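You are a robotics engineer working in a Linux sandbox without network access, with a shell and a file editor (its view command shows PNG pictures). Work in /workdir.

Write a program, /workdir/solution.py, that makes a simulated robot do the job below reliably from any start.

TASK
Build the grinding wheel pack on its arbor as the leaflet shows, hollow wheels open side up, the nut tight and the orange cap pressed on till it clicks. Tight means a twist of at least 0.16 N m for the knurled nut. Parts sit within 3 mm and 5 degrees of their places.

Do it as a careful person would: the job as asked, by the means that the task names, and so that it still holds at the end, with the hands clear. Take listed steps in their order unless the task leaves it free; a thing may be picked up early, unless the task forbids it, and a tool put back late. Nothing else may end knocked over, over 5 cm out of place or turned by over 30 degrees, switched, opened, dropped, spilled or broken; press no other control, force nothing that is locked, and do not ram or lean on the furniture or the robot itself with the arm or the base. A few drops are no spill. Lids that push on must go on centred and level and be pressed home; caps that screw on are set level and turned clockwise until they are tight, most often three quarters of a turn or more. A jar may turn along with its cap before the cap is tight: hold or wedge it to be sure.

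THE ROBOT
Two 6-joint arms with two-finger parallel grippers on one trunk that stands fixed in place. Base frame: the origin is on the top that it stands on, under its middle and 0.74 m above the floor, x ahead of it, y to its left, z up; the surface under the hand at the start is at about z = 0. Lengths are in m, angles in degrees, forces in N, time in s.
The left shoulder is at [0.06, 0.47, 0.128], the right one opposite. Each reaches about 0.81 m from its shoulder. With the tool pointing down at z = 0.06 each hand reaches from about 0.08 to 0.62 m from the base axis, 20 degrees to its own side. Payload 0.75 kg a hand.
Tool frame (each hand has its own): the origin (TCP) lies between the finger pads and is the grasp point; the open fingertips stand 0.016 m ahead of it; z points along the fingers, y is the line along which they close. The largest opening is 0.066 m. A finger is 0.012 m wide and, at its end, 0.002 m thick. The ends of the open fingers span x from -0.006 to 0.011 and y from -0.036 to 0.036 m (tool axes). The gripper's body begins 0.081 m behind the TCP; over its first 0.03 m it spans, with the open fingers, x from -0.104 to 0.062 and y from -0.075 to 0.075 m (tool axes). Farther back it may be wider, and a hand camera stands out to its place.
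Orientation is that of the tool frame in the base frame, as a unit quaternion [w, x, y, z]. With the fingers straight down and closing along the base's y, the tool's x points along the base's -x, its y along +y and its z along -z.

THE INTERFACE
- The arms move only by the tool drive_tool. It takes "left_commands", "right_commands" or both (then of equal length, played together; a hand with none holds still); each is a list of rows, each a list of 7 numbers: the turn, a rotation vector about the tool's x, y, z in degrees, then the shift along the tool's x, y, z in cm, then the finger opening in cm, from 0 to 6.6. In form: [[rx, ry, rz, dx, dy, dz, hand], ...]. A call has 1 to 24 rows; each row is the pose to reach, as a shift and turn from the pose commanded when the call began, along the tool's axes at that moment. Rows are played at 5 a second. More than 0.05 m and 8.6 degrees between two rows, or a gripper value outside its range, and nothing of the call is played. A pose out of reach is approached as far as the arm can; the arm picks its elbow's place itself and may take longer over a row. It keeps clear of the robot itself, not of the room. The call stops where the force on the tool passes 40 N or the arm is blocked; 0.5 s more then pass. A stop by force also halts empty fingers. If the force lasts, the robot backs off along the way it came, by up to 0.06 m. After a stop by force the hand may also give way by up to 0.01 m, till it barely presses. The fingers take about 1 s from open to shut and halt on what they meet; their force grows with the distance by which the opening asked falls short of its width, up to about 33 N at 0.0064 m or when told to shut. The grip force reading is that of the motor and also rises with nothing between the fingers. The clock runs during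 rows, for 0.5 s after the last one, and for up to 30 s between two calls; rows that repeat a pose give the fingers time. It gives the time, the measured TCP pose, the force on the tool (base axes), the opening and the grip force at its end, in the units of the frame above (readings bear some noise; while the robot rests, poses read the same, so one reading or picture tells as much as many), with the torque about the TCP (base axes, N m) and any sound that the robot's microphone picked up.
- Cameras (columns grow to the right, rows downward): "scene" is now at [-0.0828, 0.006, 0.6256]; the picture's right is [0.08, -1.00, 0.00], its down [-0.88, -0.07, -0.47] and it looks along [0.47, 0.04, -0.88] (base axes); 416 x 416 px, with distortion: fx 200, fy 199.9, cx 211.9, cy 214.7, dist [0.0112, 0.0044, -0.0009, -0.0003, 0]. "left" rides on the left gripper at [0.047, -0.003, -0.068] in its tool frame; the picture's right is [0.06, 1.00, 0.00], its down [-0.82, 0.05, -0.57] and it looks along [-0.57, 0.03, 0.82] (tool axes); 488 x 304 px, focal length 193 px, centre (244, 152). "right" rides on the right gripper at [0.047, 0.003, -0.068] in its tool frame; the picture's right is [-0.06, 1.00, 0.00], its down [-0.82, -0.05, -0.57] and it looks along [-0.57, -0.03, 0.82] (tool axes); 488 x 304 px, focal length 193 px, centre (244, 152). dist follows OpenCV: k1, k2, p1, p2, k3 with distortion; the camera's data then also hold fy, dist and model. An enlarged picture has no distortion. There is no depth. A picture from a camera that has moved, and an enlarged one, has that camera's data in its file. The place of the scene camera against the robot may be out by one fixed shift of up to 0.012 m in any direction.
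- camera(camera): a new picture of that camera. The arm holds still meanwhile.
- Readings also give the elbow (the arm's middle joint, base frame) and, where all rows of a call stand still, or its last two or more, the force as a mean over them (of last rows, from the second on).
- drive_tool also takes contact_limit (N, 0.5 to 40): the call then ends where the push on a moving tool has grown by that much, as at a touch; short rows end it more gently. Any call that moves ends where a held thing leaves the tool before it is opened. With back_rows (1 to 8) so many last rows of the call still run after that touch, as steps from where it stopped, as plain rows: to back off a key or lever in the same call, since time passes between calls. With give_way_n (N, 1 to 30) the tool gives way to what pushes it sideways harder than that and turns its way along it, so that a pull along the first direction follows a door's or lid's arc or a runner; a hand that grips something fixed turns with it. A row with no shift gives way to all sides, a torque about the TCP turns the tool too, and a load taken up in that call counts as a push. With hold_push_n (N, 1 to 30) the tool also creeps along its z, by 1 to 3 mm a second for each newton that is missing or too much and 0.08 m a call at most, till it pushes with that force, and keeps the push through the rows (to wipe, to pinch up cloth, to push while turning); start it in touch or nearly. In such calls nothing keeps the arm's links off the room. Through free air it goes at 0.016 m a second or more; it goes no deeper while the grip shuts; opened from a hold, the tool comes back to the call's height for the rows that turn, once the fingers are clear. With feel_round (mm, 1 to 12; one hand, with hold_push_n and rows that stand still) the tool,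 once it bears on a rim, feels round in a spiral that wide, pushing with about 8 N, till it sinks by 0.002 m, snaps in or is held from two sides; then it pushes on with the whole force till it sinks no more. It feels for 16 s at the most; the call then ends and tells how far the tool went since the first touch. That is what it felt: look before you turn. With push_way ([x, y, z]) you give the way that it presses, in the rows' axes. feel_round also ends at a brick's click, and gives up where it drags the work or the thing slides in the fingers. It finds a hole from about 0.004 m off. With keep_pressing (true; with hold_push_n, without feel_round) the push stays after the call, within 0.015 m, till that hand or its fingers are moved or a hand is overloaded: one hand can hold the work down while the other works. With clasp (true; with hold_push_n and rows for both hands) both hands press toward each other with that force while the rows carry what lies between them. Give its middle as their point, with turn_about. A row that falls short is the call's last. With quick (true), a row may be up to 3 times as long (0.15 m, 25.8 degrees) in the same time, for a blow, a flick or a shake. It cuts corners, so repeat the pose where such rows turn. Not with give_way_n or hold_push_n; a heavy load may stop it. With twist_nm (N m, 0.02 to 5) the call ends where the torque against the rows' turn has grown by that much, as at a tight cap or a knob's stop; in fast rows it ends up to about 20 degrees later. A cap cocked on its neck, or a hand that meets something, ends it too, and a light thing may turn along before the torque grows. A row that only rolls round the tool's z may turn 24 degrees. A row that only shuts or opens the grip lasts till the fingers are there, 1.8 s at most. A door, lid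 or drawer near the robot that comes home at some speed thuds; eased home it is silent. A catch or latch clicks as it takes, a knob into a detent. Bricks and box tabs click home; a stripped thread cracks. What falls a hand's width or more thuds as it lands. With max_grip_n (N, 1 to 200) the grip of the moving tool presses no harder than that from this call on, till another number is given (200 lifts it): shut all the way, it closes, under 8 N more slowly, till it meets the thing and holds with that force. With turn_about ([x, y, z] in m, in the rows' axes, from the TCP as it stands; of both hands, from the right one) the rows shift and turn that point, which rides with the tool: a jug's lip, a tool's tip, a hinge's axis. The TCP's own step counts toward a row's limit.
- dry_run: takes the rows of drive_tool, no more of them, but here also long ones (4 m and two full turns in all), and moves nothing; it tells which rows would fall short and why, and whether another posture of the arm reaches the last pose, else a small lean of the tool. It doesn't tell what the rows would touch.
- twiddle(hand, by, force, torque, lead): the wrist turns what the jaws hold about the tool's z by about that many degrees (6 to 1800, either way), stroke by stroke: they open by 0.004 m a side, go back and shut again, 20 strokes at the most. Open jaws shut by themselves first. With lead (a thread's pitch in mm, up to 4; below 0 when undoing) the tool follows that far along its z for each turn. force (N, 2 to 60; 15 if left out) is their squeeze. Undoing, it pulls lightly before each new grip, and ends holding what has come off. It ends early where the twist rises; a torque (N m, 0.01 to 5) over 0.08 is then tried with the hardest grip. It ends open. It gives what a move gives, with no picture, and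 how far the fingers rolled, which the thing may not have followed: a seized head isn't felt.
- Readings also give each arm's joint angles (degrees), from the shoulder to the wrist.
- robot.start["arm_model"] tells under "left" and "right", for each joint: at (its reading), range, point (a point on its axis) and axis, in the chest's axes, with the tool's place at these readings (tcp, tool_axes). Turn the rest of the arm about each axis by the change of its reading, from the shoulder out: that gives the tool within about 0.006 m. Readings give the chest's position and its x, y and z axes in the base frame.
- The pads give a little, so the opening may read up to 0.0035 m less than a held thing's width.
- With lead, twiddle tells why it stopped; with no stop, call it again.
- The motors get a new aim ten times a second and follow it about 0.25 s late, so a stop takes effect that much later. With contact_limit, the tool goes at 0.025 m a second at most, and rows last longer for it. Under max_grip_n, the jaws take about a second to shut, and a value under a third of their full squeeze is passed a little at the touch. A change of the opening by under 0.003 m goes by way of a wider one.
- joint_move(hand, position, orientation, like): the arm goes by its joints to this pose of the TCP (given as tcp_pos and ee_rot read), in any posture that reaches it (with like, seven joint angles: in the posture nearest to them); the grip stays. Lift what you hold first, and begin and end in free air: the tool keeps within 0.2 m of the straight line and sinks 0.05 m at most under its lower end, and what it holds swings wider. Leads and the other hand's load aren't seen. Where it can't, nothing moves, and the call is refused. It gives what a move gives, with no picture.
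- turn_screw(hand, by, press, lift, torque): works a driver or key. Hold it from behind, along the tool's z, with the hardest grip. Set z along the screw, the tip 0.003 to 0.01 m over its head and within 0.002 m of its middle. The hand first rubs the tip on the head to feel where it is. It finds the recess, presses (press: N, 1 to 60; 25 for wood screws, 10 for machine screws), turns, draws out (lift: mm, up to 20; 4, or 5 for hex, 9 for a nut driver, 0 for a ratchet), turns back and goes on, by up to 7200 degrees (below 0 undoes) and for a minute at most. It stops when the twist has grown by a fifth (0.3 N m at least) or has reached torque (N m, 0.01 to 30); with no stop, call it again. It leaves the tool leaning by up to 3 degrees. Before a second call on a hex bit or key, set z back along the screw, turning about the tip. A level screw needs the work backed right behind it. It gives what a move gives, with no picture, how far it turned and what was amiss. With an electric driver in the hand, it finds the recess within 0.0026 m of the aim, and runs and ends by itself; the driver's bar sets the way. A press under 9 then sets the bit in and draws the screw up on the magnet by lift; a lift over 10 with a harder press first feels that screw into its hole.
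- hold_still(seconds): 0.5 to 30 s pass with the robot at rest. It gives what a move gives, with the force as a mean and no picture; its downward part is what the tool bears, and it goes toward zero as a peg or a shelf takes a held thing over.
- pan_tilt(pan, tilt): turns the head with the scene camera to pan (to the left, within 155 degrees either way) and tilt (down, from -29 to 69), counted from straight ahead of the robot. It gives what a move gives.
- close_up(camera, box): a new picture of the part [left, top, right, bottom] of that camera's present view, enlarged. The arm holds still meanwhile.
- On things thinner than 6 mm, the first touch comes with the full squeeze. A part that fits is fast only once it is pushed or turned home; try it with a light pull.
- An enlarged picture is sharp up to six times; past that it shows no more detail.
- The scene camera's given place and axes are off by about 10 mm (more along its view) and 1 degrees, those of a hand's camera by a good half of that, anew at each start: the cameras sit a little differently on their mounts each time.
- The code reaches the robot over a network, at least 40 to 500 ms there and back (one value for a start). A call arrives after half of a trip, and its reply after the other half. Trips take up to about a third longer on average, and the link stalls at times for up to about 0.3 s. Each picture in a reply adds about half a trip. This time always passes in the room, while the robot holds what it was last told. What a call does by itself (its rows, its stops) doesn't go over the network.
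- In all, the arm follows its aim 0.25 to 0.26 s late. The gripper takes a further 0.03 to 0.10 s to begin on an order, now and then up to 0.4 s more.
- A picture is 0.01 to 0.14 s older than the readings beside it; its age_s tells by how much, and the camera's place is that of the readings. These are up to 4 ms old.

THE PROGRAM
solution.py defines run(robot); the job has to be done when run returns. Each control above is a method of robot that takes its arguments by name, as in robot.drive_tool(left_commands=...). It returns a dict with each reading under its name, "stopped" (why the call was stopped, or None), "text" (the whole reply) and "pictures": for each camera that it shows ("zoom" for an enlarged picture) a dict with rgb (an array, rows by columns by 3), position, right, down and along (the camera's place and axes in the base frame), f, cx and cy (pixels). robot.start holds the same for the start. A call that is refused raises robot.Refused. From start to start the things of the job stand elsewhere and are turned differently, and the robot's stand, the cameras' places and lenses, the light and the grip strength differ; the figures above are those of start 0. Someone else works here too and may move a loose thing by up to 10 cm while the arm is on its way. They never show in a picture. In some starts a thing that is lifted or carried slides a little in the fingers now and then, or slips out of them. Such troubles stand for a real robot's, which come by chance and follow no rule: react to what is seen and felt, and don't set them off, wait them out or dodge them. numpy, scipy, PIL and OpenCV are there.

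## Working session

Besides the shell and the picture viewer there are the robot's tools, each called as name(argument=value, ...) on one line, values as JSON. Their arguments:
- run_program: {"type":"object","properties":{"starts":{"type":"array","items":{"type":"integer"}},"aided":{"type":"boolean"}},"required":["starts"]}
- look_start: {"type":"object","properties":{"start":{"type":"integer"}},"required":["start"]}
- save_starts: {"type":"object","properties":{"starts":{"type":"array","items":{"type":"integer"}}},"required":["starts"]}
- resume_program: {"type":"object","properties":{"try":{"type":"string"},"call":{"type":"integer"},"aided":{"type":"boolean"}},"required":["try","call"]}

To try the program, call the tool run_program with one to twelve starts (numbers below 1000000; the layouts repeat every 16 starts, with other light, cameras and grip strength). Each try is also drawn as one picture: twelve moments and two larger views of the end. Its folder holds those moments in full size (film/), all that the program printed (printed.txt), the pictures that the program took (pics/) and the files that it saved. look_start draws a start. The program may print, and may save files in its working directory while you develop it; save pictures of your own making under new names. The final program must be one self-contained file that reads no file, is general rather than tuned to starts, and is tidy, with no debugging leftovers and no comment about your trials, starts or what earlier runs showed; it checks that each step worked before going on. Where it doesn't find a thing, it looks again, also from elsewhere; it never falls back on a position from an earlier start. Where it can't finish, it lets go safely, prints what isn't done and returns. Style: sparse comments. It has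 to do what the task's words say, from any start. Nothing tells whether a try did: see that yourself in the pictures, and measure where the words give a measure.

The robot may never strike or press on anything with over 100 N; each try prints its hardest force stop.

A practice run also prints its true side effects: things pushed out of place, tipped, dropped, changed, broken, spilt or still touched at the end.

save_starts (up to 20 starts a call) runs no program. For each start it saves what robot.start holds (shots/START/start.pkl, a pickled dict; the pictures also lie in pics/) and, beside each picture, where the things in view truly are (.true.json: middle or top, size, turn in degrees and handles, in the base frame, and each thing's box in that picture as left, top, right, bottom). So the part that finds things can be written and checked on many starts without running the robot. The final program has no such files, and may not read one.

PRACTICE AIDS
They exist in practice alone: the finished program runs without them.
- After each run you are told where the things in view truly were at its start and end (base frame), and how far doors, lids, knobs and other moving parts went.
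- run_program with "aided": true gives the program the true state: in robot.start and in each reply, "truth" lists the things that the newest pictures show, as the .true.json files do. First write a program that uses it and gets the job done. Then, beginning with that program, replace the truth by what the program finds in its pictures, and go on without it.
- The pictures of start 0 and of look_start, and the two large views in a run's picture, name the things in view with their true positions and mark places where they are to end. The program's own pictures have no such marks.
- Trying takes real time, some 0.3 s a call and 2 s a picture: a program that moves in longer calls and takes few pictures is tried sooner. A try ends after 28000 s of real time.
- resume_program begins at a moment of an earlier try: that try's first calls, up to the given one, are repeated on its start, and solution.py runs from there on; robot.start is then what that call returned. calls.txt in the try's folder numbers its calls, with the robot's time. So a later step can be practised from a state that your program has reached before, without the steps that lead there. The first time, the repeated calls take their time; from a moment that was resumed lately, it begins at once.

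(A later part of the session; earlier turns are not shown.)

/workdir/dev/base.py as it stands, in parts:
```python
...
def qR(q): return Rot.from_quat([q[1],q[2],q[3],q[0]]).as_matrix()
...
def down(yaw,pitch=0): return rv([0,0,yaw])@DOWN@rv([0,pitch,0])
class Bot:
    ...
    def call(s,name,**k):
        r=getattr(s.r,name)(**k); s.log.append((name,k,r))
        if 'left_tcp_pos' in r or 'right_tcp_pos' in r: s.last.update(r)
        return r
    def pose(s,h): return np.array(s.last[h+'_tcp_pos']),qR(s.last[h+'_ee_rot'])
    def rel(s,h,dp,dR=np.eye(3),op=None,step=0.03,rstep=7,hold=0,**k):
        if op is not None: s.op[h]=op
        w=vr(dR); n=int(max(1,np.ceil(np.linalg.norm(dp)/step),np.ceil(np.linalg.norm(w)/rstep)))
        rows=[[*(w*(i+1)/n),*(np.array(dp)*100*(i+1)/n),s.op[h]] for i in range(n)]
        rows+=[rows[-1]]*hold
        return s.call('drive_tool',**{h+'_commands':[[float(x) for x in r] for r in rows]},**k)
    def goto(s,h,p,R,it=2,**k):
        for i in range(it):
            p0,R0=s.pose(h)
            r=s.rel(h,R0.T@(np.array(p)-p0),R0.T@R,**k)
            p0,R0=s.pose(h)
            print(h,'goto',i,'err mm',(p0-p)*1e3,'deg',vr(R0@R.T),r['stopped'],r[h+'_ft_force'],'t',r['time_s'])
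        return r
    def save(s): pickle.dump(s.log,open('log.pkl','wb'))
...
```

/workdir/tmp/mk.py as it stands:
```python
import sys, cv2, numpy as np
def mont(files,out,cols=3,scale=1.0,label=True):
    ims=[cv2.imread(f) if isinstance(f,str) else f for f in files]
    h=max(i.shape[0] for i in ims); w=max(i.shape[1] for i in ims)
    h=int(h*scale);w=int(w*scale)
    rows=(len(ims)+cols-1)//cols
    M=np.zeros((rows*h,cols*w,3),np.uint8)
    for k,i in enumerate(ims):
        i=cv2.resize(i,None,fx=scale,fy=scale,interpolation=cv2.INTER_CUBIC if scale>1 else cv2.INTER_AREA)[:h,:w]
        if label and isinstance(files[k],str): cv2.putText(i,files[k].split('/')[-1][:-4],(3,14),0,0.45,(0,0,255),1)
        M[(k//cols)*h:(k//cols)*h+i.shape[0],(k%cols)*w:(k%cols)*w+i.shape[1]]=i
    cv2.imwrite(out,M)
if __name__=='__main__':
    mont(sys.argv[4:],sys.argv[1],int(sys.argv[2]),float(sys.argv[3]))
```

```bash
cd /workdir; cat runs/005_start1/printed.txt
```

```text
right goto 0 err mm [-1.1 -2.7 -2. ] deg [-0.573  -0.1146  0.3438] None [-2.0, -8.8, -4.2] t 2.2
hold [-0.6 -1.6 -1.4] [-0.34 -0.34  0.11] [-0.3, -4.1, -1.1] [-0.08, 0.07, 0.07] [76.9, 24.4, 0.0, 53.0, -0.3, 102.9, 76.7] 3.7
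hold [-0.6 -1.5 -1.4] [-0.34 -0.34  0.11] [-0.8, -3.3, -0.8] [-0.07, 0.06, 0.08] [76.9, 24.4, 0.0, 53.0, -0.4, 102.9, 76.7] 5.3
hold [-0.6 -1.4 -1.5] [-0.34 -0.34  0.11] [-0.8, -3.7, -1.0] [-0.06, 0.05, 0.08] [76.9, 24.4, 0.0, 53.0, -0.4, 102.8, 76.7] 6.8
hold [-0.6 -1.4 -1.5] [-0.34 -0.34  0.11] [-0.1, -2.6, -1.3] [-0.08, 0.03, 0.06] [76.9, 24.4, 0.0, 53.0, -0.4, 102.8, 76.7] 8.4
zero [-0.6 -1.3 -1.5] [-0.34 -0.34  0.11] [0.2, -2.8, 0.1] [-0.06, 0.07, 0.05] [76.9, 24.4, 0.0, 53.0, -0.4, 102.8, 76.7] 9.2
zero [-0.6 -1.3 -1.5] [-0.34 -0.34  0.11] [-0.4, -2.4, -0.9] [-0.03, 0.08, 0.05] [76.9, 24.4, 0.0, 53.0, -0.4, 102.8, 76.7] 9.9
zero [-0.6 -1.2 -1.6] [-0.34 -0.34  0.11] [-0.1, -3.5, 0.6] [-0.03, 0.03, 0.07] [77.0, 24.4, 0.0, 53.0, -0.4, 102.8, 76.7] 10.7
zero [-0.6 -1.2 -1.6] [-0.34 -0.46  0.11] [-0.5, -2.1, -0.7] [-0.08, 0.01, 0.05] [77.0, 24.4, 0.0, 52.9, -0.4, 102.8, 76.7] 11.5
zero [-0.6 -1.2 -1.6] [-0.34 -0.46  0.11] [0.6, -2.8, -1.1] [-0.05, 0.06, 0.07] [77.0, 24.4, 0.0, 52.9, -0.4, 102.8, 76.7] 12.3
zero [-0.6 -1.1 -1.6] [-0.34 -0.46  0.11] [-1.0, -3.0, 0.2] [-0.04, 0.05, 0.06] [77.0, 24.4, 0.0, 52.9, -0.4, 102.8, 76.7] 13.0
zero8 [-0.6 -1.  -1.7] [-0.34 -0.46  0.11] [-0.8, -2.5, -0.6] [0.0, 0.01, 0.06] [77.0, 24.4, 0.0, 52.9, -0.4, 102.8, 76.7] 15.4
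zero8 [-0.6 -1.  -1.8] [-0.34 -0.46  0.11] [-1.0, -2.5, -0.6] [-0.04, -0.02, 0.04] [77.0, 24.5, 0.0, 52.9, -0.4, 102.8, 76.7] 17.8
dn [  0.4   2.4 -37.9] [-0.92 -0.23  0.11] [2.0, 9.7, 3.4] [-0.06, 0.04, 0.02] [76.9, 24.5, 0.0, 59.9, -0.4, 96.5, 76.7] 18.9
hold [  0.4   2.4 -37.9] [-0.92 -0.23  0.11] [2.5, 9.6, 3.4] [-0.09, 0.05, 0.01] [76.9, 24.4, 0.0, 60.0, -0.4, 96.4, 76.7] 20.5
up [-0.7 -1.5 -0.7] [-0.34 -0.46  0.11] [-1.6, -9.2, -5.0] [0.04, 0.04, 0.0] [77.0, 24.4, 0.0, 52.8, -0.4, 103.0, 76.7] 21.7
hold [-0.7 -1.5 -0.5] [-0.34 -0.46  0.11] [-2.9, -8.9, -4.2] [0.09, -0.03, -0.01] [77.0, 24.4, 0.0, 52.8, -0.4, 103.1, 76.7] 23.2
dn [  0.6   2.1 -36.9] [-0.92 -0.23  0.11] [2.6, 10.1, 3.4] [-0.07, 0.07, 0.03] [76.9, 24.4, 0.0, 59.7, -0.4, 96.7, 76.7] 24.4
hold [  0.6   2.  -37.2] [-0.92 -0.23  0.11] [3.0, 9.5, 2.6] [-0.07, 0.06, 0.03] [76.9, 24.4, 0.0, 59.9, -0.4, 96.6, 76.7] 26.0
up [-0.5 -1.4 -2.4] [-0.34 -0.34  0.11] [-2.9, -8.7, -4.1] [0.04, 0.02, 0.04] [77.0, 24.4, 0.0, 53.2, -0.4, 102.7, 76.7] 27.1
hold [-0.5 -1.3 -2.3] [-0.34 -0.46  0.11] [-1.4, -6.3, -2.7] [0.05, 0.02, 0.06] [77.0, 24.4, 0.0, 53.1, -0.4, 102.7, 76.7] 28.7
dn [  0.3   1.5 -38.4] [-1.03 -0.23  0.11] [1.6, 10.1, 2.7] [-0.07, 0.03, 0.0] [76.9, 24.2, 0.0, 60.4, -0.4, 96.3, 76.8] 30.1
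hold [  0.2   1.1 -38.7] [-1.03 -0.23  0.11] [1.1, 6.5, 0.7] [0.0, 0.02, 0.02] [76.9, 24.1, 0.0, 60.6, -0.4, 96.2, 76.8] 31.6
up [-0.7 -1.8 -2.3] [-0.34 -0.46  0.11] [-2.7, -9.6, -4.3] [0.08, -0.01, 0.03] [77.0, 24.2, 0.0, 53.5, -0.4, 102.5, 76.7] 32.8
hold [-0.7 -1.7 -2. ] [-0.34 -0.46  0.11] [-2.2, -9.0, -3.7] [0.06, 0.01, 0.05] [77.0, 24.2, 0.0, 53.4, -0.4, 102.6, 76.7] 34.3
dnslow [  0.5   2.3 -35.5] [-0.57 -0.34  0.11] [1.2, 7.4, 2.9] [-0.08, 0.06, 0.02] [76.9, 24.2, 0.0, 59.9, -0.4, 96.5, 76.8] 38.7
upslow [-0.6 -1.1 -1.2] [-0.34 -0.34  0.11] [-1.8, -6.6, -3.8] [0.09, 0.01, 0.04] [77.0, 24.5, 0.0, 52.7, -0.4, 103.0, 76.7] 43.1
dnslow [  0.4   2.7 -37.7] [-0.92 -0.34  0.11] [2.8, 9.8, 3.3] [-0.05, 0.04, -0.01] [76.9, 24.4, 0.0, 59.9, -0.4, 96.5, 76.8] 47.5
upslow [-0.7 -1.  -1.4] [-0.34 -0.46  0.11] [-2.0, -9.0, -5.5] [0.1, -0.02, 0.03] [77.0, 24.5, 0.0, 52.9, -0.4, 102.9, 76.7] 51.8
dn3 [ 0.   0.2 -2. ] [-0.23 -0.46  0.11] [-1.2, -4.5, -1.6] [-0.06, 0.06, 0.01] [77.0, 24.6, 0.0, 52.7, -0.4, 102.7, 76.7] 52.6
dn3 [ 0.3  1.4 -5.6] [ 0.   -0.46  0.11] [1.2, 3.5, 3.4] [-0.06, 0.07, -0.04] [77.0, 24.7, 0.0, 53.4, -0.4, 101.9, 76.8] 53.4
dn3 [  0.4   1.5 -11.3] [-0.34 -0.34  0.11] [1.5, 5.6, 2.5] [-0.04, 0.03, 0.0] [77.0, 24.7, 0.0, 54.5, -0.4, 101.1, 76.8] 54.1
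dn3 [  0.4   2.1 -14.7] [-0.34 -0.34  0.11] [1.6, 6.2, 3.1] [-0.07, 0.04, 0.02] [77.0, 24.7, 0.0, 55.1, -0.4, 100.5, 76.8] 54.9
dn3 [  0.5   2.3 -18.8] [-0.46 -0.34  0.11] [1.6, 6.0, 3.5] [-0.1, 0.04, 0.0] [76.9, 24.6, 0.0, 55.9, -0.4, 99.8, 76.8] 55.7
dn3 [  0.5   2.1 -24.3] [-0.8  -0.34  0.11] [0.8, 6.3, 2.3] [-0.05, 0.0, 0.0] [76.9, 24.6, 0.0, 57.0, -0.4, 99.0, 76.8] 56.6
dn3 [  0.6   2.5 -27.3] [-0.8  -0.34  0.11] [2.8, 8.2, 3.0] [-0.11, 0.04, 0.05] [76.9, 24.6, 0.0, 57.6, -0.4, 98.5, 76.8] 57.3
dn3 [  0.9   2.8 -29.7] [-0.69 -0.34  0.11] [1.4, 8.5, 3.7] [-0.05, 0.05, 0.05] [76.9, 24.6, 0.0, 58.1, -0.4, 98.0, 76.8] 58.1
dn3 [  0.9   3.1 -33. ] [-0.69 -0.34  0.11] [2.4, 9.2, 2.5] [-0.08, 0.05, 0.02] [76.9, 24.6, 0.0, 58.8, -0.4, 97.3, 76.8] 58.9
dn3 [  0.8   2.6 -37.8] [-1.03 -0.23  0.11] [2.5, 7.8, 2.0] [-0.06, 0.02, 0.03] [76.9, 24.6, 0.0, 59.7, -0.4, 96.6, 76.8] 59.6
up3 [  0.4   1.8 -37.8] [-1.26 -0.23  0.11] [0.5, 5.4, -0.1] [0.06, 0.02, -0.06] [76.9, 24.6, 0.0, 59.7, -0.4, 96.8, 76.8] 60.4
up3 [  0.1   0.3 -35.9] [-1.6  -0.11  0.11] [-0.4, 0.1, -3.5] [0.07, -0.02, 0.01] [76.9, 24.6, 0.0, 59.4, -0.4, 97.6, 76.8] 61.2
up3 [  0.2   0.5 -31.4] [-1.38 -0.23  0.11] [-0.7, -2.0, -3.6] [0.07, -0.02, -0.02] [76.9, 24.5, 0.0, 58.6, -0.4, 98.2, 76.8] 62.0
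up3 [  0.2   0.3 -29.3] [-1.38 -0.23  0.11] [-0.8, -1.6, -2.6] [0.09, 0.0, 0.01] [76.9, 24.5, 0.0, 58.2, -0.4, 98.6, 76.8] 62.7
up3 [  0.   -0.4 -25.1] [-1.38 -0.23  0.11] [-0.4, -2.1, -4.0] [0.05, -0.01, -0.01] [76.9, 24.5, 0.0, 57.4, -0.4, 99.4, 76.8] 63.5
up3 [  0.    0.1 -19.5] [-1.03 -0.23  0.11] [-0.2, -3.9, -3.4] [0.09, 0.0, -0.02] [76.9, 24.5, 0.0, 56.3, -0.4, 100.1, 76.8] 64.3
up3 [ -0.1  -0.9 -15.7] [-1.03 -0.23  0.11] [-1.6, -4.8, -3.7] [0.09, 0.02, 0.0] [77.0, 24.5, 0.0, 55.6, -0.4, 100.9, 76.8] 65.0
up3 [-0.3 -0.5 -9.7] [-0.69 -0.34  0.11] [-1.2, -7.0, -4.1] [0.08, -0.02, 0.02] [77.0, 24.5, 0.0, 54.5, -0.4, 101.6, 76.8] 65.8
up3 [-0.3 -0.6 -5. ] [-0.46 -0.34  0.11] [-1.1, -8.0, -4.5] [0.08, 0.0, -0.02] [77.0, 24.5, 0.0, 53.5, -0.4, 102.3, 76.8] 66.6
up3 [-0.4 -1.  -0.6] [-0.34 -0.34  0.11] [-3.0, -8.2, -5.0] [0.03, -0.04, 0.01] [77.0, 24.6, 0.0, 52.5, -0.4, 103.2, 76.7] 67.4
y+ [ 1.8 28.7 -1.1] [-0.46 -0.34  0.11] [-2.2, -11.9, -5.9] [0.1, -0.03, 0.04] [77.5, 34.3, 0.0, 36.2, -0.5, 109.8, 77.2] 68.5
y- [-2.6  4.7 -8.4] [-1.03 -0.34  0.11] [2.3, 10.6, 4.0] [-0.09, 0.04, -0.09] [77.4, 26.1, 0.0, 51.5, -0.4, 103.3, 77.2] 69.7
y+ [ 1.1 28.7 -1. ] [-0.46 -0.46  0.11] [-2.0, -10.7, -4.9] [0.05, 0.01, 0.07] [77.6, 34.2, 0.0, 36.3, -0.5, 109.8, 77.3] 70.9
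y- [-2.1  4.3 -7.3] [-1.03 -0.23  0.11] [2.3, 10.8, 3.9] [-0.04, 0.04, -0.07] [77.3, 26.0, 0.0, 51.4, -0.4, 103.4, 77.1] 72.0
y3 [-2.3  3.3 -6.6] [-1.15 -0.23  0.11] [-0.9, -4.0, -3.4] [0.08, -0.03, -0.03] [77.3, 26.0, 0.0, 51.5, -0.4, 103.6, 77.1] 72.8
y3 [-1.9  4.7 -0.8] [-0.34 -0.46  0.11] [-2.9, -9.6, -6.3] [0.09, -0.03, -0.01] [77.3, 26.0, 0.0, 50.2, -0.4, 104.0, 77.1] 73.6
y3 [-1.3  7.6 -0.8] [-0.46 -0.34  0.11] [-2.2, -9.6, -5.1] [0.06, -0.03, 0.03] [77.3, 27.0, 0.0, 48.6, -0.4, 104.7, 77.1] 74.3
y3 [-0.5 10.5 -0.6] [-0.34 -0.46  0.11] [-3.1, -9.0, -5.7] [0.03, -0.01, 0.04] [77.3, 27.8, 0.0, 47.2, -0.4, 105.2, 77.1] 75.1
y3 [ 0.1 13.9 -0.9] [-0.34 -0.46  0.11] [-2.5, -10.6, -4.9] [0.1, 0.0, 0.04] [77.3, 28.9, 0.0, 45.5, -0.5, 105.9, 77.1] 75.9
y3 [ 0.6 16.2 -0.6] [-0.34 -0.46  0.11] [-1.5, -11.4, -4.6] [0.06, -0.03, 0.09] [77.3, 29.7, 0.0, 43.9, -0.5, 106.6, 77.1] 76.7
y-3 [ 0.9 17.1 -1.6] [-0.23 -0.46  0.11] [0.6, 5.2, 4.5] [-0.08, 0.02, 0.04] [77.3, 29.8, 0.0, 44.1, -0.5, 106.2, 77.1] 77.5
y-3 [ 0.7 16.2 -9.3] [-1.15 -0.23  0.11] [3.1, 13.6, 4.2] [-0.1, 0.05, 0.05] [77.3, 29.7, 0.0, 45.7, -0.5, 105.6, 77.1] 78.2
y-3 [ 0.1 13.1 -9.2] [-1.15 -0.23  0.11] [3.0, 11.7, 4.2] [-0.04, 0.04, 0.03] [77.3, 28.9, 0.0, 47.2, -0.4, 105.0, 77.1] 79.0
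y-3 [-0.8 10.  -8.5] [-1.15 -0.23  0.11] [3.2, 12.1, 5.2] [-0.06, 0.0, 0.0] [77.3, 27.8, 0.0, 48.8, -0.4, 104.4, 77.1] 79.8
y-3 [-1.5  7.  -8.1] [-1.15 -0.34  0.11] [1.3, 12.1, 4.2] [-0.06, 0.01, -0.06] [77.3, 26.9, 0.0, 50.1, -0.4, 103.9, 77.1] 80.5
y-3 [-1.9  3.7 -8.3] [-1.03 -0.34  0.11] [1.9, 11.0, 4.5] [-0.12, -0.01, -0.11] [77.3, 26.0, 0.0, 51.8, -0.4, 103.2, 77.1] 81.3
x+ [-28.4   2.6  -6.8] [-1.03 -0.34  0.11] [3.4, 10.2, 3.8] [-0.09, 0.03, 0.08] [80.4, 24.3, 0.0, 54.2, -0.5, 102.5, 80.1] 82.5
x- [-2.3 -0.5 -0.8] [-0.34 -0.46  0.  ] [-2.3, -8.7, -5.4] [0.06, -0.02, -0.04] [77.2, 24.6, 0.0, 52.5, -0.4, 103.2, 77.1] 83.6
x+ [-28.3   3.1  -8.2] [-1.03 -0.34  0.11] [2.2, 11.2, 4.1] [-0.06, 0.02, 0.1] [80.4, 24.4, 0.0, 54.3, -0.5, 102.3, 80.1] 84.8
x- [-2.7 -0.7 -1.4] [-0.34 -0.46  0.  ] [-2.4, -9.7, -5.0] [0.1, 0.0, -0.08] [77.2, 24.4, 0.0, 52.9, -0.4, 102.9, 77.1] 86.1
{'stopped': None, 'text': 'every row is in reach', 'every row is in reach': '', 'pictures': {}}
{'stopped': None, 'text': 'every row is in reach', 'every row is in reach': '', 'pictures': {}}
{'stopped': None, 'text': 'right hand would fall short: row 1 (row 1: the arm is stretched; short by 0.47 m and 0.0 degrees; no clear posture reaches the last pose from here)', 'right hand would fall short': 'row 1 (row 1: the arm is stretched; short by 0.47 m and 0.0 degrees; no clear posture reaches the last pose from here)', 'pictures': {}}
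```

```bash
cd /workdir
cat > solution.py <<'E'
import sys,os; sys.path.insert(0,'/workdir/dev')
from base import *
def zoom(b,h,P,rad):
    c=b.call('camera',camera=h)['pictures'][h]
    d=np.array(P)-c['position']; z=d@c['along']; u=c['cx']+c['f']*(d@c['right'])/z; v=c['cy']+c['f']*(d@c['down'])/z
    r=c['f']*rad/z; v=np.clip(v,r,304-r)
    b.call('close_up',camera=h,box=[int(u-1.6*r),int(v-r),int(u+1.6*r),int(v+r)])
def run(robot):
    b=Bot(robot)
    T=[t for t in robot.start['truth'] if t['size'] and t['size'][0]<0.06]
    for h,sg in (('left',1),('right',-1)):
        o='right' if h=='left' else 'left'
        b.goto(o,[0.3,-sg*0.42,0.25],down(0),it=1)
        for t in T:
            c=np.array(t['centre'])
            if c[1]*sg<0 or (c[1]==0 and sg<0): continue
            p=b.pose(h)[0]
            b.goto(h,[p[0],p[1],0.22],down(0),it=1)
            b.goto(h,[c[0],c[1],0.22],down(0),it=1)
            b.goto(h,c+[0,0,0.05],down(0),it=2)
            print('PIC',t['name'],len(b.log))
            zoom(b,h,c,t['size'][0]/2+0.018)
        p=b.pose(h)[0]
        b.goto(h,[p[0],p[1],0.22],down(0),it=1)
        b.goto(h,[0.3,sg*0.42,0.25],down(0),it=1)
        for op in (6.6,4,2,0):
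            b.rel(h,np.zeros(3),op=op,hold=3)
            b.call('camera',camera=h)
            b.call('close_up',camera=h,box=[134,80,354,216])
        b.rel(h,np.zeros(3),op=6.6)
    b.save()
E
```

```text
(no output)
```

run_program(starts=[4,11], aided=true)

```text
start 4: the program ran to its end; ended at 100 s after 98 calls; force stops 0; side effects: none; picture: runs/006_start4/film.png
truly, at the start (base frame, m): back flange middle [0.242, -0.157, 0.023], turned -90.0 degrees; flat grinding wheel middle [0.075, 0.114, 0.023], turned -80.0 degrees; short spacer middle [0.127, 0.285, 0.023], turned -80.0 degrees; pointed grinding wheel middle [0.141, 0.206, 0.023], turned -80.0 degrees; long spacer middle [0.349, 0.193, 0.01], turned -56.0 degrees; dish grinding wheel middle [0.254, 0.343, 0.007], turned 63.0 degrees; short spacer middle [0.323, -0.237, 0.023], turned -90.0 degrees; cup grinding wheel middle [0.093, -0.16, 0.01], turned 166.0 degrees; clamp collar middle [0.062, 0.193, 0.023], turned -80.0 degrees; knurled nut middle [0.108, -0.24, 0.01], turned -173.0 degrees; thread cap middle [0.282, -0.318, 0.018], turned 168.0 degrees; peg board middle [0.283, -0.237, 0.012], turned -90.0 degrees; wheel pack leaflet middle [0.527, 0.014, 0.133], turned -84.0 degrees; peg board middle [0.101, 0.2, 0.012], turned -80.0 degrees
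truly, at the end (base frame, m): back flange middle [0.242, -0.157, 0.023], turned -90.0 degrees; flat grinding wheel middle [0.075, 0.114, 0.023], turned -80.0 degrees; short spacer middle [0.127, 0.285, 0.023], turned -80.0 degrees; pointed grinding wheel middle [0.141, 0.206, 0.023], turned -80.0 degrees; long spacer middle [0.349, 0.193, 0.01], turned -56.0 degrees; dish grinding wheel middle [0.254, 0.343, 0.007], turned 63.0 degrees; short spacer middle [0.323, -0.237, 0.023], turned -90.0 degrees; cup grinding wheel middle [0.093, -0.16, 0.01], turned 166.0 degrees; clamp collar middle [0.062, 0.193, 0.023], turned -80.0 degrees; knurled nut middle [0.108, -0.24, 0.01], turned -173.0 degrees; thread cap middle [0.282, -0.318, 0.018], turned 168.0 degrees; peg board middle [0.283, -0.237, 0.012], turned -90.0 degrees; peg board middle [0.101, 0.2, 0.012], turned -80.0 degrees; shipping label middle [0.375, 0.755, 0.075], turned -90.0 degrees; label feeder middle [0.401, 0.755, 0.038], turned -90.0 degrees
lar 36
left goto 0 err mm [  0.5   3.5 -10. ] deg [1.7187 0.1146 0.1146] None [-0.1, -0.2, -2.8] t 42.6
left goto 0 err mm [-3.  -2.6 -1.8] deg [-1.1458  1.1458  0.1146] None [-4.0, 0.1, -3.8] t 45.4
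left goto 0 err mm [ 1.7  0.8 -0.2] deg [-0.1146  0.      0.    ] None [-0.7, 1.5, -0.7] t 56.0
right goto 0 err mm [ 1.4 -0.9  2.4] deg [ 0.      0.     -0.4584] None [3.7, -0.1, 3.1] t 56.8
right goto 0 err mm [-1.9 -3.1 -5. ] deg [-0.8021 -0.2292  0.3438] None [-2.2, -4.3, -3.1] t 59.4
right goto 0 err mm [1.  6.4 6.5] deg [ 0.4584 -0.4584  0.    ] None [0.4, 0.6, 1.5] t 61.0
right goto 1 err mm [ 0.3  0.6 -1.6] deg [ 0.1146 -0.3438  0.    ] None [0.6, 1.9, 2.5] t 61.8
PIC back flange 58
right goto 0 err mm [ -0.4  -1.6 -13.1] deg [-1.4896  0.8021 -0.1146] None [-0.5, 0.9, -3.4] t 63.7
right goto 0 err mm [1.4 0.2 2.5] deg [ 0.4584  0.4584 -0.3438] None [2.0, 1.9, -1.1] t 65.0
right goto 0 err mm [3.4 1.8 9.8] deg [ 1.1459 -0.6875 -0.1146] None [0.8, 0.0, 1.8] t 66.7
right goto 1 err mm [ 0.8 -0.4 -0.6] deg [ 0.     -0.4584  0.3438] None [1.2, 0.6, 2.6] t 67.4
PIC short spacer 64
right goto 0 err mm [ -1.3  -1.  -12. ] deg [-1.1458  1.1458  0.2292] None [0.2, 0.1, -3.6] t 69.3
right goto 0 err mm [ 1.1 -0.8  4.2] deg [ 0.2292 -0.9167  0.    ] None [-0.6, -4.7, -3.1] t 71.7
right goto 0 err mm [-1.1  6.2  6.3] deg [ 1.0313 -0.4584  0.    ] None [-1.1, 0.4, 2.2] t 73.5
right goto 1 err mm [-0.3  1.2 -0.4] deg [-0.1146 -0.1146  0.2292] None [-0.6, 0.9, 1.9] t 74.3
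PIC cup grinding wheel 70
right goto 0 err mm [  2.2  -3.3 -12.1] deg [-1.7187  0.3437 -0.3437] None [-0.2, -0.1, -3.0] t 76.3
right goto 0 err mm [-0.3  4.2  6.1] deg [ 1.2605 -0.2292  0.    ] None [-0.1, 4.5, 2.6] t 77.5
right goto 0 err mm [-0.5 -1.   4.4] deg [0.6875 0.     0.3438] None [-1.3, 0.6, 1.9] t 79.3
right goto 1 err mm [-0.1 -1.5 -2. ] deg [-0.4584  0.2292  0.1146] None [-0.2, -0.3, 1.2] t 80.2
PIC knurled nut 76
right goto 0 err mm [ 0.6 -1.7 -8.2] deg [-1.375   0.3438 -0.4583] None [0.6, 0.1, -2.5] t 82.2
right goto 0 err mm [-4.6  0.3  2.8] deg [1.0313 0.3438 0.1146] None [-4.0, -2.4, -1.9] t 84.2
right goto 0 err mm [5.8 4.  6. ] deg [ 0.6875 -0.6875  0.    ] None [2.1, 0.6, 2.1] t 86.0
right goto 1 err mm [-0.1 -0.5 -1.1] deg [0.     0.2292 0.1146] None [1.3, -0.1, 1.7] t 86.8
PIC thread cap 82
right goto 0 err mm [-2.5 -2.2 -8.4] deg [-0.8021  1.2604  0.1146] None [0.8, 0.7, -3.5] t 88.9
right goto 0 err mm [0.  1.7 0.3] deg [ 0.4584 -0.1146 -0.4584] None [0.1, 0.1, -3.5] t 90.3

start 11: the program ran to its end; ended at 111 s after 98 calls; force stops 0; side effects: none; picture: runs/006_start11/film.png
truly, at the start (base frame, m): back flange middle [0.171, -0.151, 0.023], turned -97.0 degrees; flat grinding wheel middle [0.207, 0.103, 0.023], turned -95.0 degrees; short spacer middle [0.3, 0.255, 0.023], turned -95.0 degrees; pointed grinding wheel middle [0.293, 0.176, 0.023], turned -95.0 degrees; long spacer middle [0.104, 0.185, 0.01], turned -106.0 degrees; dish grinding wheel middle [0.211, 0.349, 0.007], turned 131.0 degrees; short spacer middle [0.24, -0.241, 0.023], turned -97.0 degrees; cup grinding wheel middle [0.318, -0.164, 0.01], turned 141.0 degrees; clamp collar middle [0.214, 0.182, 0.023], turned -95.0 degrees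; knurled nut middle [0.143, -0.008, 0.01], turned -176.0 degrees; thread cap middle [0.327, 0.003, 0.008], turned 122.0 degrees; peg board middle [0.254, 0.179, 0.012], turned -95.0 degrees; wheel pack leaflet middle [0.522, -0.066, 0.133], turned -97.0 degrees; peg board middle [0.2, -0.236, 0.012], turned -97.0 degrees
truly, at the end (base frame, m): back flange middle [0.171, -0.151, 0.023], turned -97.0 degrees; flat grinding wheel middle [0.207, 0.103, 0.023], turned -95.0 degrees; short spacer middle [0.3, 0.255, 0.023], turned -95.0 degrees; pointed grinding wheel middle [0.293, 0.176, 0.023], turned -95.0 degrees; long spacer middle [0.104, 0.185, 0.01], turned -106.0 degrees; dish grinding wheel middle [0.211, 0.349, 0.007], turned 131.0 degrees; short spacer middle [0.24, -0.241, 0.023], turned -97.0 degrees; cup grinding wheel middle [0.318, -0.164, 0.01], turned 141.0 degrees; clamp collar middle [0.214, 0.182, 0.023], turned -95.0 degrees; knurled nut middle [0.143, -0.008, 0.01], turned -176.0 degrees; thread cap middle [0.327, 0.003, 0.008], turned 122.0 degrees; peg board middle [0.2, -0.236, 0.012], turned -97.0 degrees; peg board middle [0.254, 0.179, 0.012], turned -95.0 degrees; shipping label middle [0.375, 0.755, 0.075], turned -90.0 degrees; label feeder middle [0.401, 0.755, 0.038], turned -90.0 degrees; wheel pack leaflet middle [0.522, -0.066, 0.133], turned -97.0 degrees
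 collar 36
left goto 0 err mm [  0.    2.8 -12.2] deg [ 1.4896  1.0312 -0.1146] None [0.2, -0.9, -3.0] t 43.5
left goto 0 err mm [-7.6  8.  10. ] deg [-0.4584 -0.4584  0.4584] None [-3.6, 4.6, -1.3] t 46.1
left goto 0 err mm [ 1.6 -2.6  4.6] deg [-0.4584 -0.4584 -0.1146] None [0.3, -1.4, 1.7] t 48.0
left goto 1 err mm [ 0.4  0.2 -2.6] deg [-0.1146 -0.2292 -0.2292] None [-0.4, -0.2, 1.4] t 48.9
PIC thread cap 42
left goto 0 err mm [  0.    1.3 -14.5] deg [ 0.3438  0.3438 -0.1146] None [-1.6, 2.2, -0.1] t 51.3
left goto 0 err mm [ 0.9  1.6 -3. ] deg [-0.6875  0.4584  0.2292] None [3.7, -1.7, 2.4] t 55.1
left goto 0 err mm [-1.4  1.4 -3.6] deg [-0.4584  0.4584  0.2292] None [-1.6, 1.2, -3.4] t 66.9
right goto 0 err mm [2.1 0.4 1.9] deg [-0.3438 -0.3438  0.1146] None [5.1, 0.1, 2.2] t 67.7
right goto 0 err mm [-0.2 -3.  -4.9] deg [-0.8021 -0.4584  0.    ] None [-0.9, -5.4, -2.7] t 70.6
right goto 0 err mm [0.4 6.4 6. ] deg [ 0.6875 -0.4584 -0.1146] None [-0.2, 1.5, 1.9] t 72.3
right goto 1 err mm [-0.8  0.3 -1.1] deg [0.2292 0.1146 0.    ] None [0.0, 1.4, 2.5] t 73.2
PIC back flange 64
right goto 0 err mm [  0.7  -2.5 -10.4] deg [-1.7187  0.6875 -0.1146] None [0.0, 0.4, -3.0] t 75.3
right goto 0 err mm [0.9 3.5 5.9] deg [ 0.8021  0.1146 -0.2292] None [3.6, 4.4, 1.9] t 76.8
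right goto 0 err mm [-0.1  1.9  5.1] deg [ 1.1459 -0.4583  0.1146] None [1.0, 1.9, 2.6] t 78.7
right goto 1 err mm [ 0.2 -0.4 -1.4] deg [-0.1146  0.      0.4584] None [-0.4, 1.2, 1.9] t 79.6
PIC short spacer 70
right goto 0 err mm [ -0.4  -2.3 -10.1] deg [-1.2604  0.9167  0.1146] None [0.2, 0.5, -2.7] t 81.8
right goto 0 err mm [-1.7 -0.7  6.7] deg [ 0.3438 -0.4584 -0.2292] None [-5.1, -4.3, -3.3] t 83.3
right goto 0 err mm [2.8 4.5 5.9] deg [ 0.6875 -0.5729 -0.1146] None [-0.1, 0.3, 2.6] t 85.2
right goto 1 err mm [ 0.9  1.  -0.4] deg [0. 0. 0.] None [1.0, 0.4, 1.8] t 86.0
PIC cup grinding wheel 76
right goto 0 err mm [  0.1  -2.6 -13.6] deg [-1.4895  1.2604 -0.2292] None [-0.5, -1.1, -4.0] t 88.4
right goto 0 err mm [ 0.6 -2.2  6.9] deg [ 0.5729 -1.0313  0.4583] None [-0.9, -10.2, -4.5] t 90.7
right goto 0 err mm [0.1 6.1 8.4] deg [ 1.1459 -0.4583 -0.1146] None [-0.1, 0.8, 7.9] t 92.7
right goto 1 err mm [1.6 5.5 7.6] deg [ 1.2604 -1.0312  0.5729] None [1.1, 9.0, 13.3] t 93.5
PIC knurled nut 82
right goto 0 err mm [ -0.3  -4.3 -18.1] deg [-2.8641  1.1456 -0.3437] None [-1.7, -7.5, -4.5] t 95.9
right goto 0 err mm [-3.7 -0.9 -5.9] deg [ 1.1458  1.1458 -0.5729] None [-3.4, 0.0, -3.9] t 99.6
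```

```bash
cd /workdir; python3 tmp/mk.py tmp/a.png 4 0.85 runs/006_start4/pics/*zoom*.png;  python3 tmp/mk.py tmp/b.png 4 0.85 $(ls runs/006_start11/pics/*zoom*.png | head -16)
```

```text
(no output)
```

View /workdir/tmp/a.png

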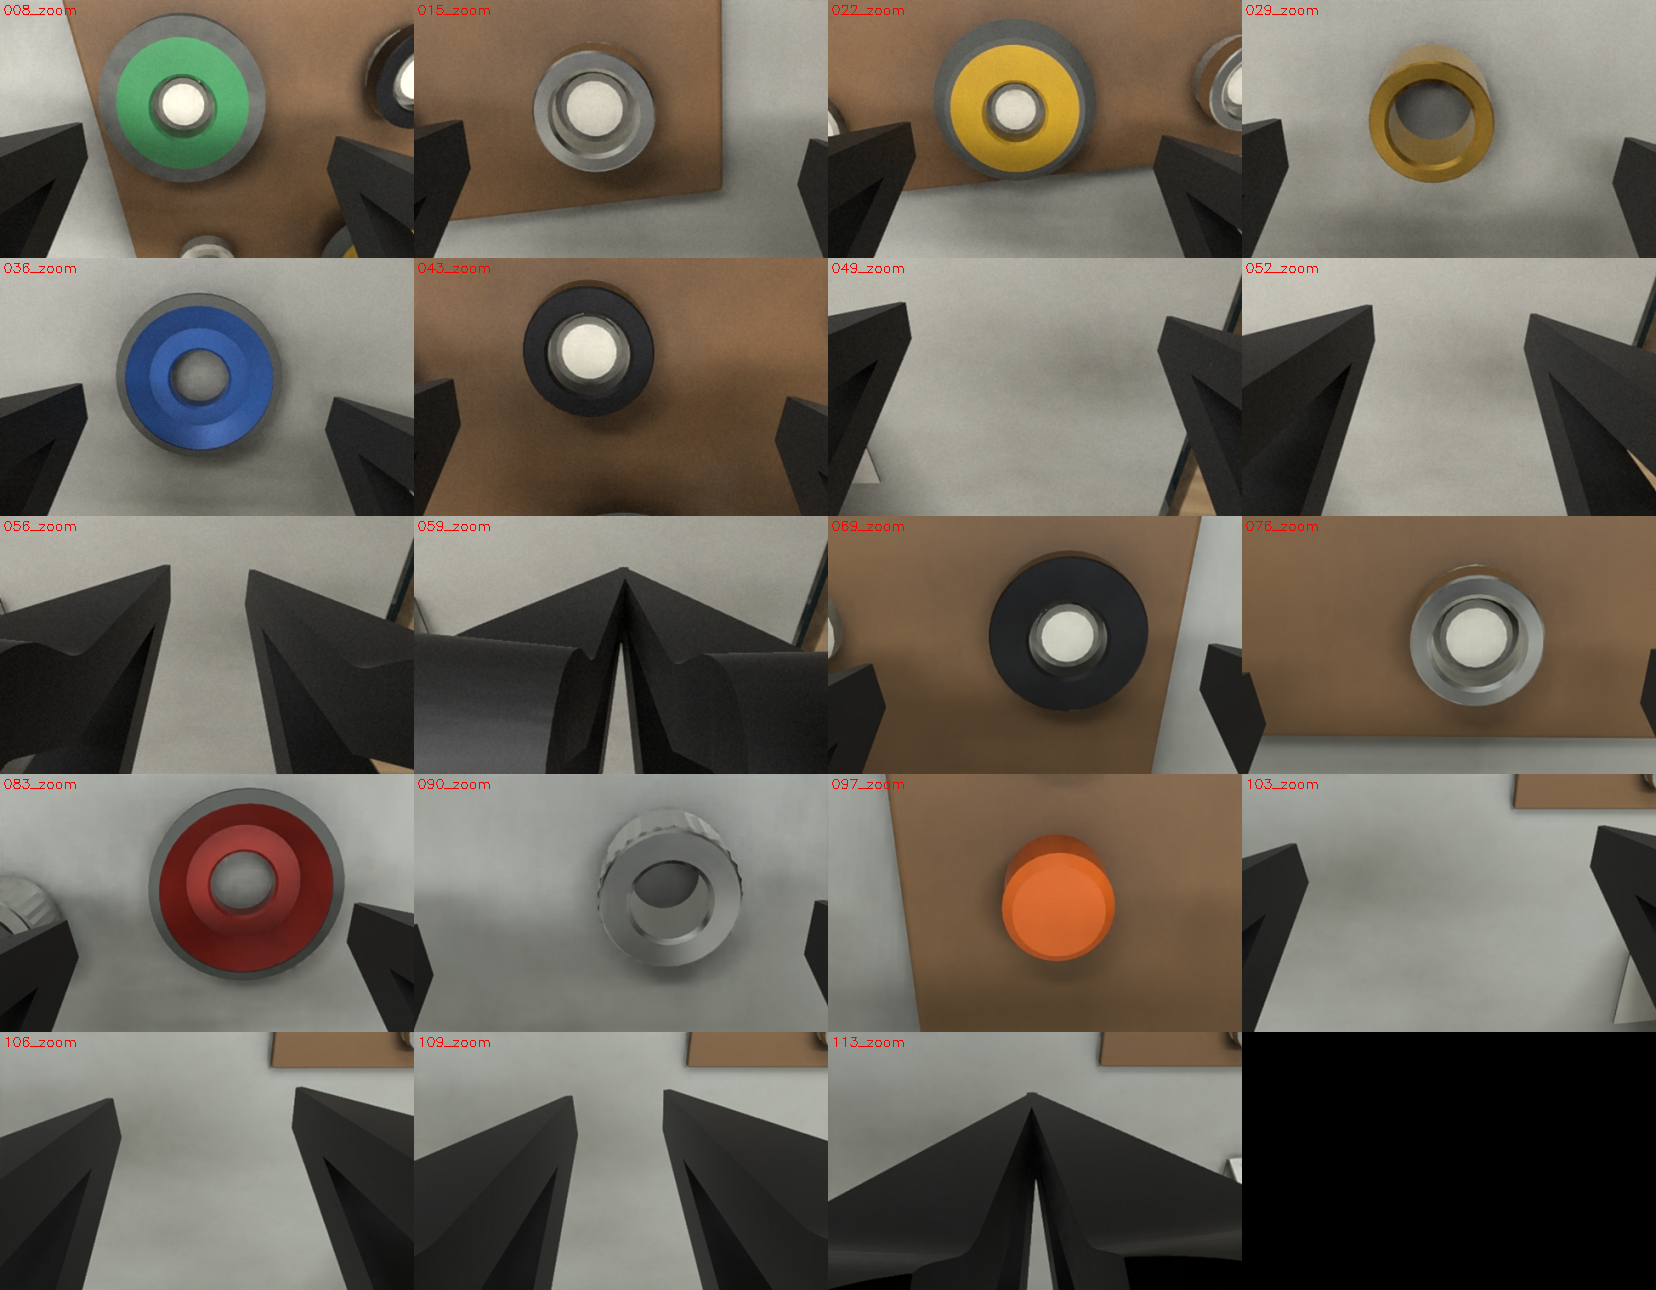

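View /workdir/tmp/b.png

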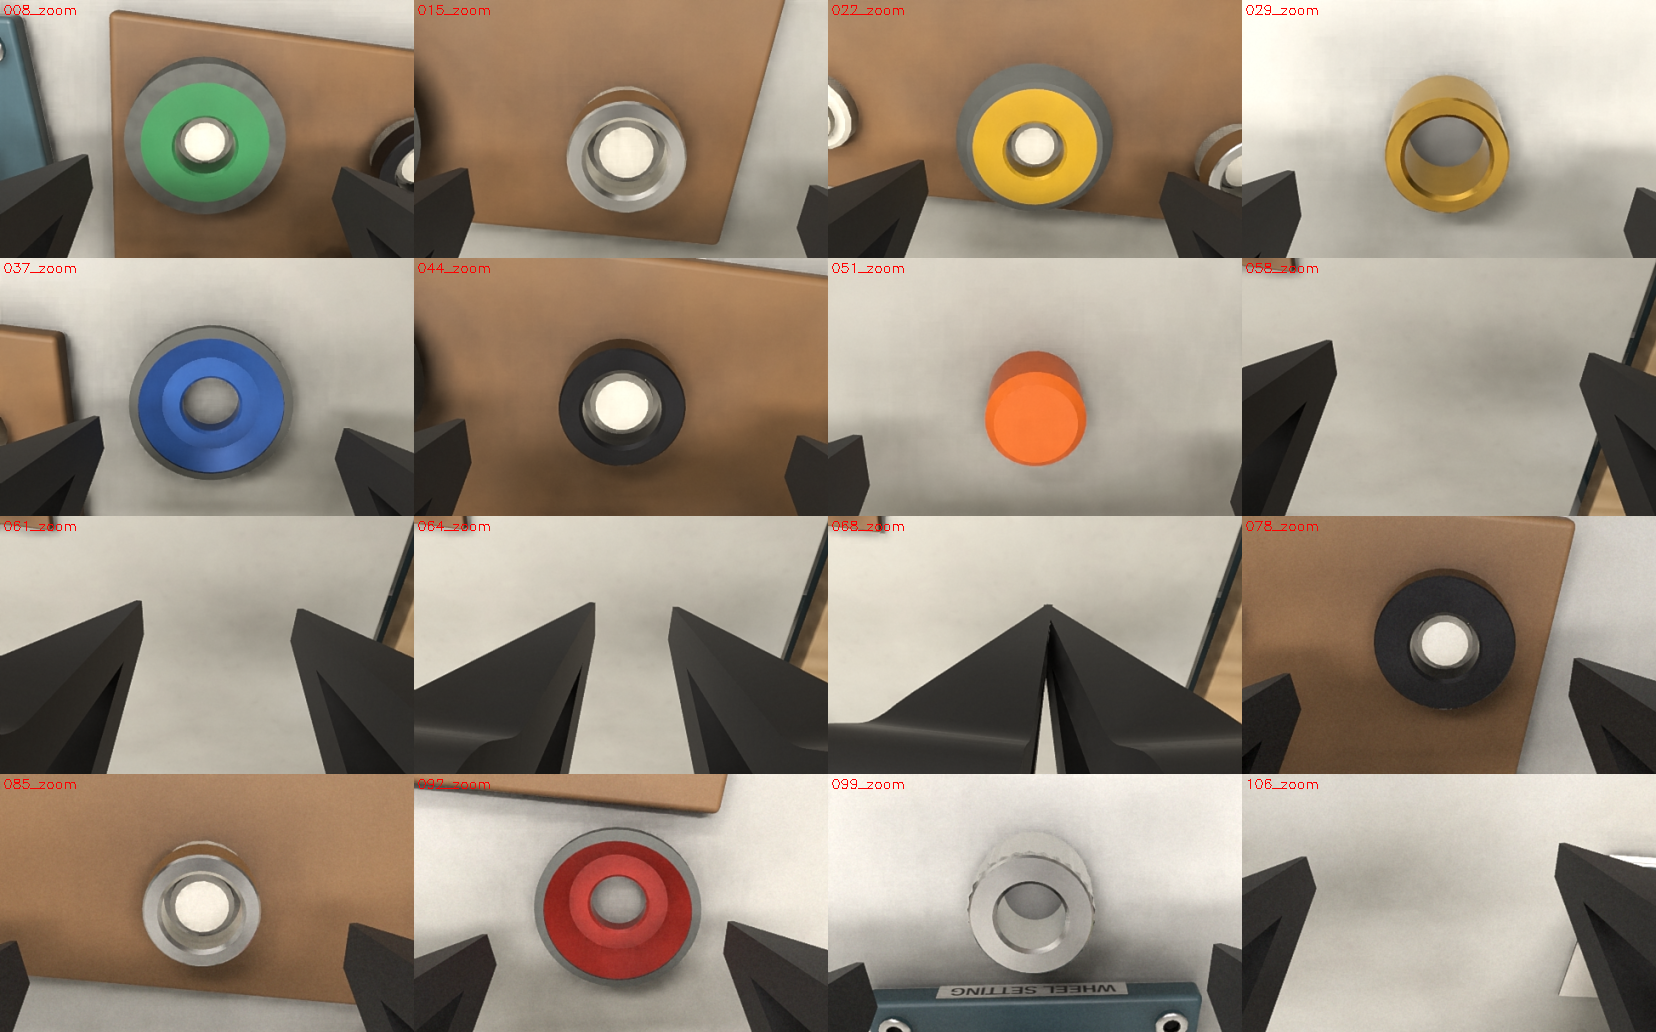

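```bash
cd /workdir; cat > tmp/an2.py <<'E'
import sys; sys.path.insert(0,'/workdir/dev')
from base import *
import cv2
ims=[]
for s in range(16):
    st=pickle.load(open(f'shots/{s}/start.pkl','rb'))
    for h in('left','right'):
        c=st['pictures'][h]; R=qR(st[h+'_ee_rot']); p=np.array(st[h+'_tcp_pos'])
        if h=='left' or s<3: print(s,h,R.T@(c['position']-p)*1e3,R.T@c['along'],R.T@c['right'],c['f'],c['cx'],c['cy'],c['rgb'].shape,'dist' in c)
        ims.append(c['rgb'][::2,::2,::-1].copy())
    c=st['pictures']['scene']; print('   scene',c['position'],c['f'],c['cx'],c['cy'],c['rgb'].shape,c.get('dist'))
sys.path.insert(0,'tmp'); from mk import mont
mont(ims,'tmp/a.png',6,1)
E
python3 tmp/an2.py
```

```text
0 left [ 46.789   -2.9401 -69.3989] [-0.5744  0.0356  0.8178] [ 0.0595  0.9982 -0.0016] 192.7 244.0 152.0 (304, 488, 3) False
0 right [ 46.9995   1.8463 -67.8817] [-0.575  -0.0318  0.8176] [-0.06    0.9982 -0.0033] 192.7 244.0 152.0 (304, 488, 3) False
   scene [-0.0828  0.006   0.6256] 200.0 211.9 214.7 (416, 416, 3) [ 0.0112  0.0044 -0.0009 -0.0003  0.    ]
1 left [ 45.7132  -3.2652 -66.9947] [-0.5749  0.0362  0.8175] [ 0.0607  0.9982 -0.0015] 192.7 244.0 152.0 (304, 488, 3) False
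1 right [ 48.337    2.8312 -67.9742] [-0.575  -0.0335  0.8176] [-0.0598  0.9981 -0.0012] 192.7 244.0 152.0 (304, 488, 3) False
   scene [-0.0904  0.0104  0.6201] 211.5 211.9 214.7 (416, 416, 3) [ 0.0112  0.0044 -0.0009 -0.0003  0.    ]
2 left [ 47.2686  -2.38   -69.2913] [-0.5777  0.0335  0.8155] [0.0599 0.9982 0.0013] 192.7 244.0 152.0 (304, 488, 3) False
2 right [ 46.2382   3.8711 -67.8078] [-0.5766 -0.0359  0.8162] [-0.0612  0.9981  0.0007] 192.7 244.0 152.0 (304, 488, 3) False
   scene [-0.0896  0.0014  0.6202] 167.2 211.9 214.7 (416, 416, 3) [ 0.0112  0.0044 -0.0009 -0.0003  0.    ]
3 left [ 46.6905  -2.1008 -69.3916] [-0.5738  0.0346  0.8182] [ 0.0598  0.9983 -0.0002] 192.7 244.0 152.0 (304, 488, 3) False
   scene [-0.0944 -0.0043  0.6169] 214.6 211.9 214.7 (416, 416, 3) [ 0.0112  0.0044 -0.0009 -0.0003  0.    ]
4 left [ 47.2141  -2.7308 -69.1962] [-0.5745  0.0368  0.8176] [ 0.0603  0.9982 -0.0026] 192.7 244.0 152.0 (304, 488, 3) False
   scene [-0.0822  0.0032  0.626 ] 155.4 211.9 214.7 (416, 416, 3) [ 0.0112  0.0044 -0.0009 -0.0003  0.    ]
5 left [ 47.1632  -2.2862 -68.8911] [-0.5731  0.0343  0.8187] [0.0613 0.9981 0.0011] 192.7 244.0 152.0 (304, 488, 3) False
   scene [-0.0688 -0.0101  0.6401] 169.5 211.9 214.7 (416, 416, 3) [ 0.0112  0.0044 -0.0009 -0.0003  0.    ]
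6 left [ 47.3561  -3.1174 -68.9928] [-0.5737  0.035   0.8183] [ 0.0603  0.9982 -0.0004] 192.7 244.0 152.0 (304, 488, 3) False
   scene [-0.0727  0.0063  0.6353] 208.6 211.9 214.7 (416, 416, 3) [ 0.0112  0.0044 -0.0009 -0.0003  0.    ]
7 left [ 47.266   -2.3221 -69.0837] [-0.5742  0.0345  0.8179] [ 0.0596  0.9982 -0.0002] 192.7 244.0 152.0 (304, 488, 3) False
   scene [-0.0734 -0.0021  0.6342] 159.5 211.9 214.7 (416, 416, 3) [ 0.0112  0.0044 -0.0009 -0.0003  0.    ]
8 left [ 46.1401  -2.7244 -68.4921] [-0.576   0.0333  0.8169] [0.0589 0.9983 0.0009] 192.7 244.0 152.0 (304, 488, 3) False
   scene [-0.0926  0.0154  0.6193] 192.0 211.9 214.7 (416, 416, 3) [ 0.0112  0.0044 -0.0009 -0.0003  0.    ]
9 left [ 46.5753  -2.6283 -69.1937] [-0.5721  0.0324  0.8195] [0.06   0.9982 0.0022] 192.7 244.0 152.0 (304, 488, 3) False
   scene [-0.0836  0.0032  0.6248] 161.9 211.9 214.7 (416, 416, 3) [ 0.0112  0.0044 -0.0009 -0.0003  0.    ]
10 left [ 46.8723  -3.13   -69.1997] [-0.5739  0.0358  0.8181] [ 0.0618  0.998  -0.0004] 192.7 244.0 152.0 (304, 488, 3) False
   scene [-0.0929 -0.0044  0.6179] 213.1 211.9 214.7 (416, 416, 3) [ 0.0112  0.0044 -0.0009 -0.0003  0.    ]
11 left [ 46.9197  -3.2732 -69.3017] [-0.574   0.0344  0.8182] [ 0.0588  0.9982 -0.0007] 192.7 244.0 152.0 (304, 488, 3) False
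   scene [-0.0817  0.0157  0.6278] 212.6 211.9 214.7 (416, 416, 3) [ 0.0112  0.0044 -0.0009 -0.0003  0.    ]
12 left [ 46.6755  -2.8452 -68.6973] [-0.5733  0.037   0.8185] [ 0.0609  0.9981 -0.0025] 192.7 244.0 152.0 (304, 488, 3) False
   scene [-0.0798  0.0001  0.6281] 200.0 211.9 214.7 (416, 416, 3) [ 0.0112  0.0044 -0.0009 -0.0003  0.    ]
13 left [ 47.3717  -2.9962 -69.1006] [-0.5742  0.0333  0.8181] [0.062  0.9981 0.0029] 192.7 244.0 152.0 (304, 488, 3) False
   scene [-0.0944 -0.0041  0.6169] 190.1 211.9 214.7 (416, 416, 3) [ 0.0112  0.0044 -0.0009 -0.0003  0.    ]
14 left [ 46.9651  -2.8991 -69.0812] [-0.5752  0.0345  0.8173] [ 0.0594  0.9982 -0.0004] 192.7 244.0 152.0 (304, 488, 3) False
   scene [-0.0943  0.0017  0.6169] 199.7 211.9 214.7 (416, 416, 3) [ 0.0112  0.0044 -0.0009 -0.0003  0.    ]
15 left [ 46.8826  -2.8727 -69.388 ] [-0.573   0.0372  0.8187] [ 0.0618  0.9981 -0.0021] 192.7 244.0 152.0 (304, 488, 3) False
   scene [-0.0874 -0.0052  0.6219] 178.8 211.9 214.7 (416, 416, 3) [ 0.0112  0.0044 -0.0009 -0.0003  0.    ]
```

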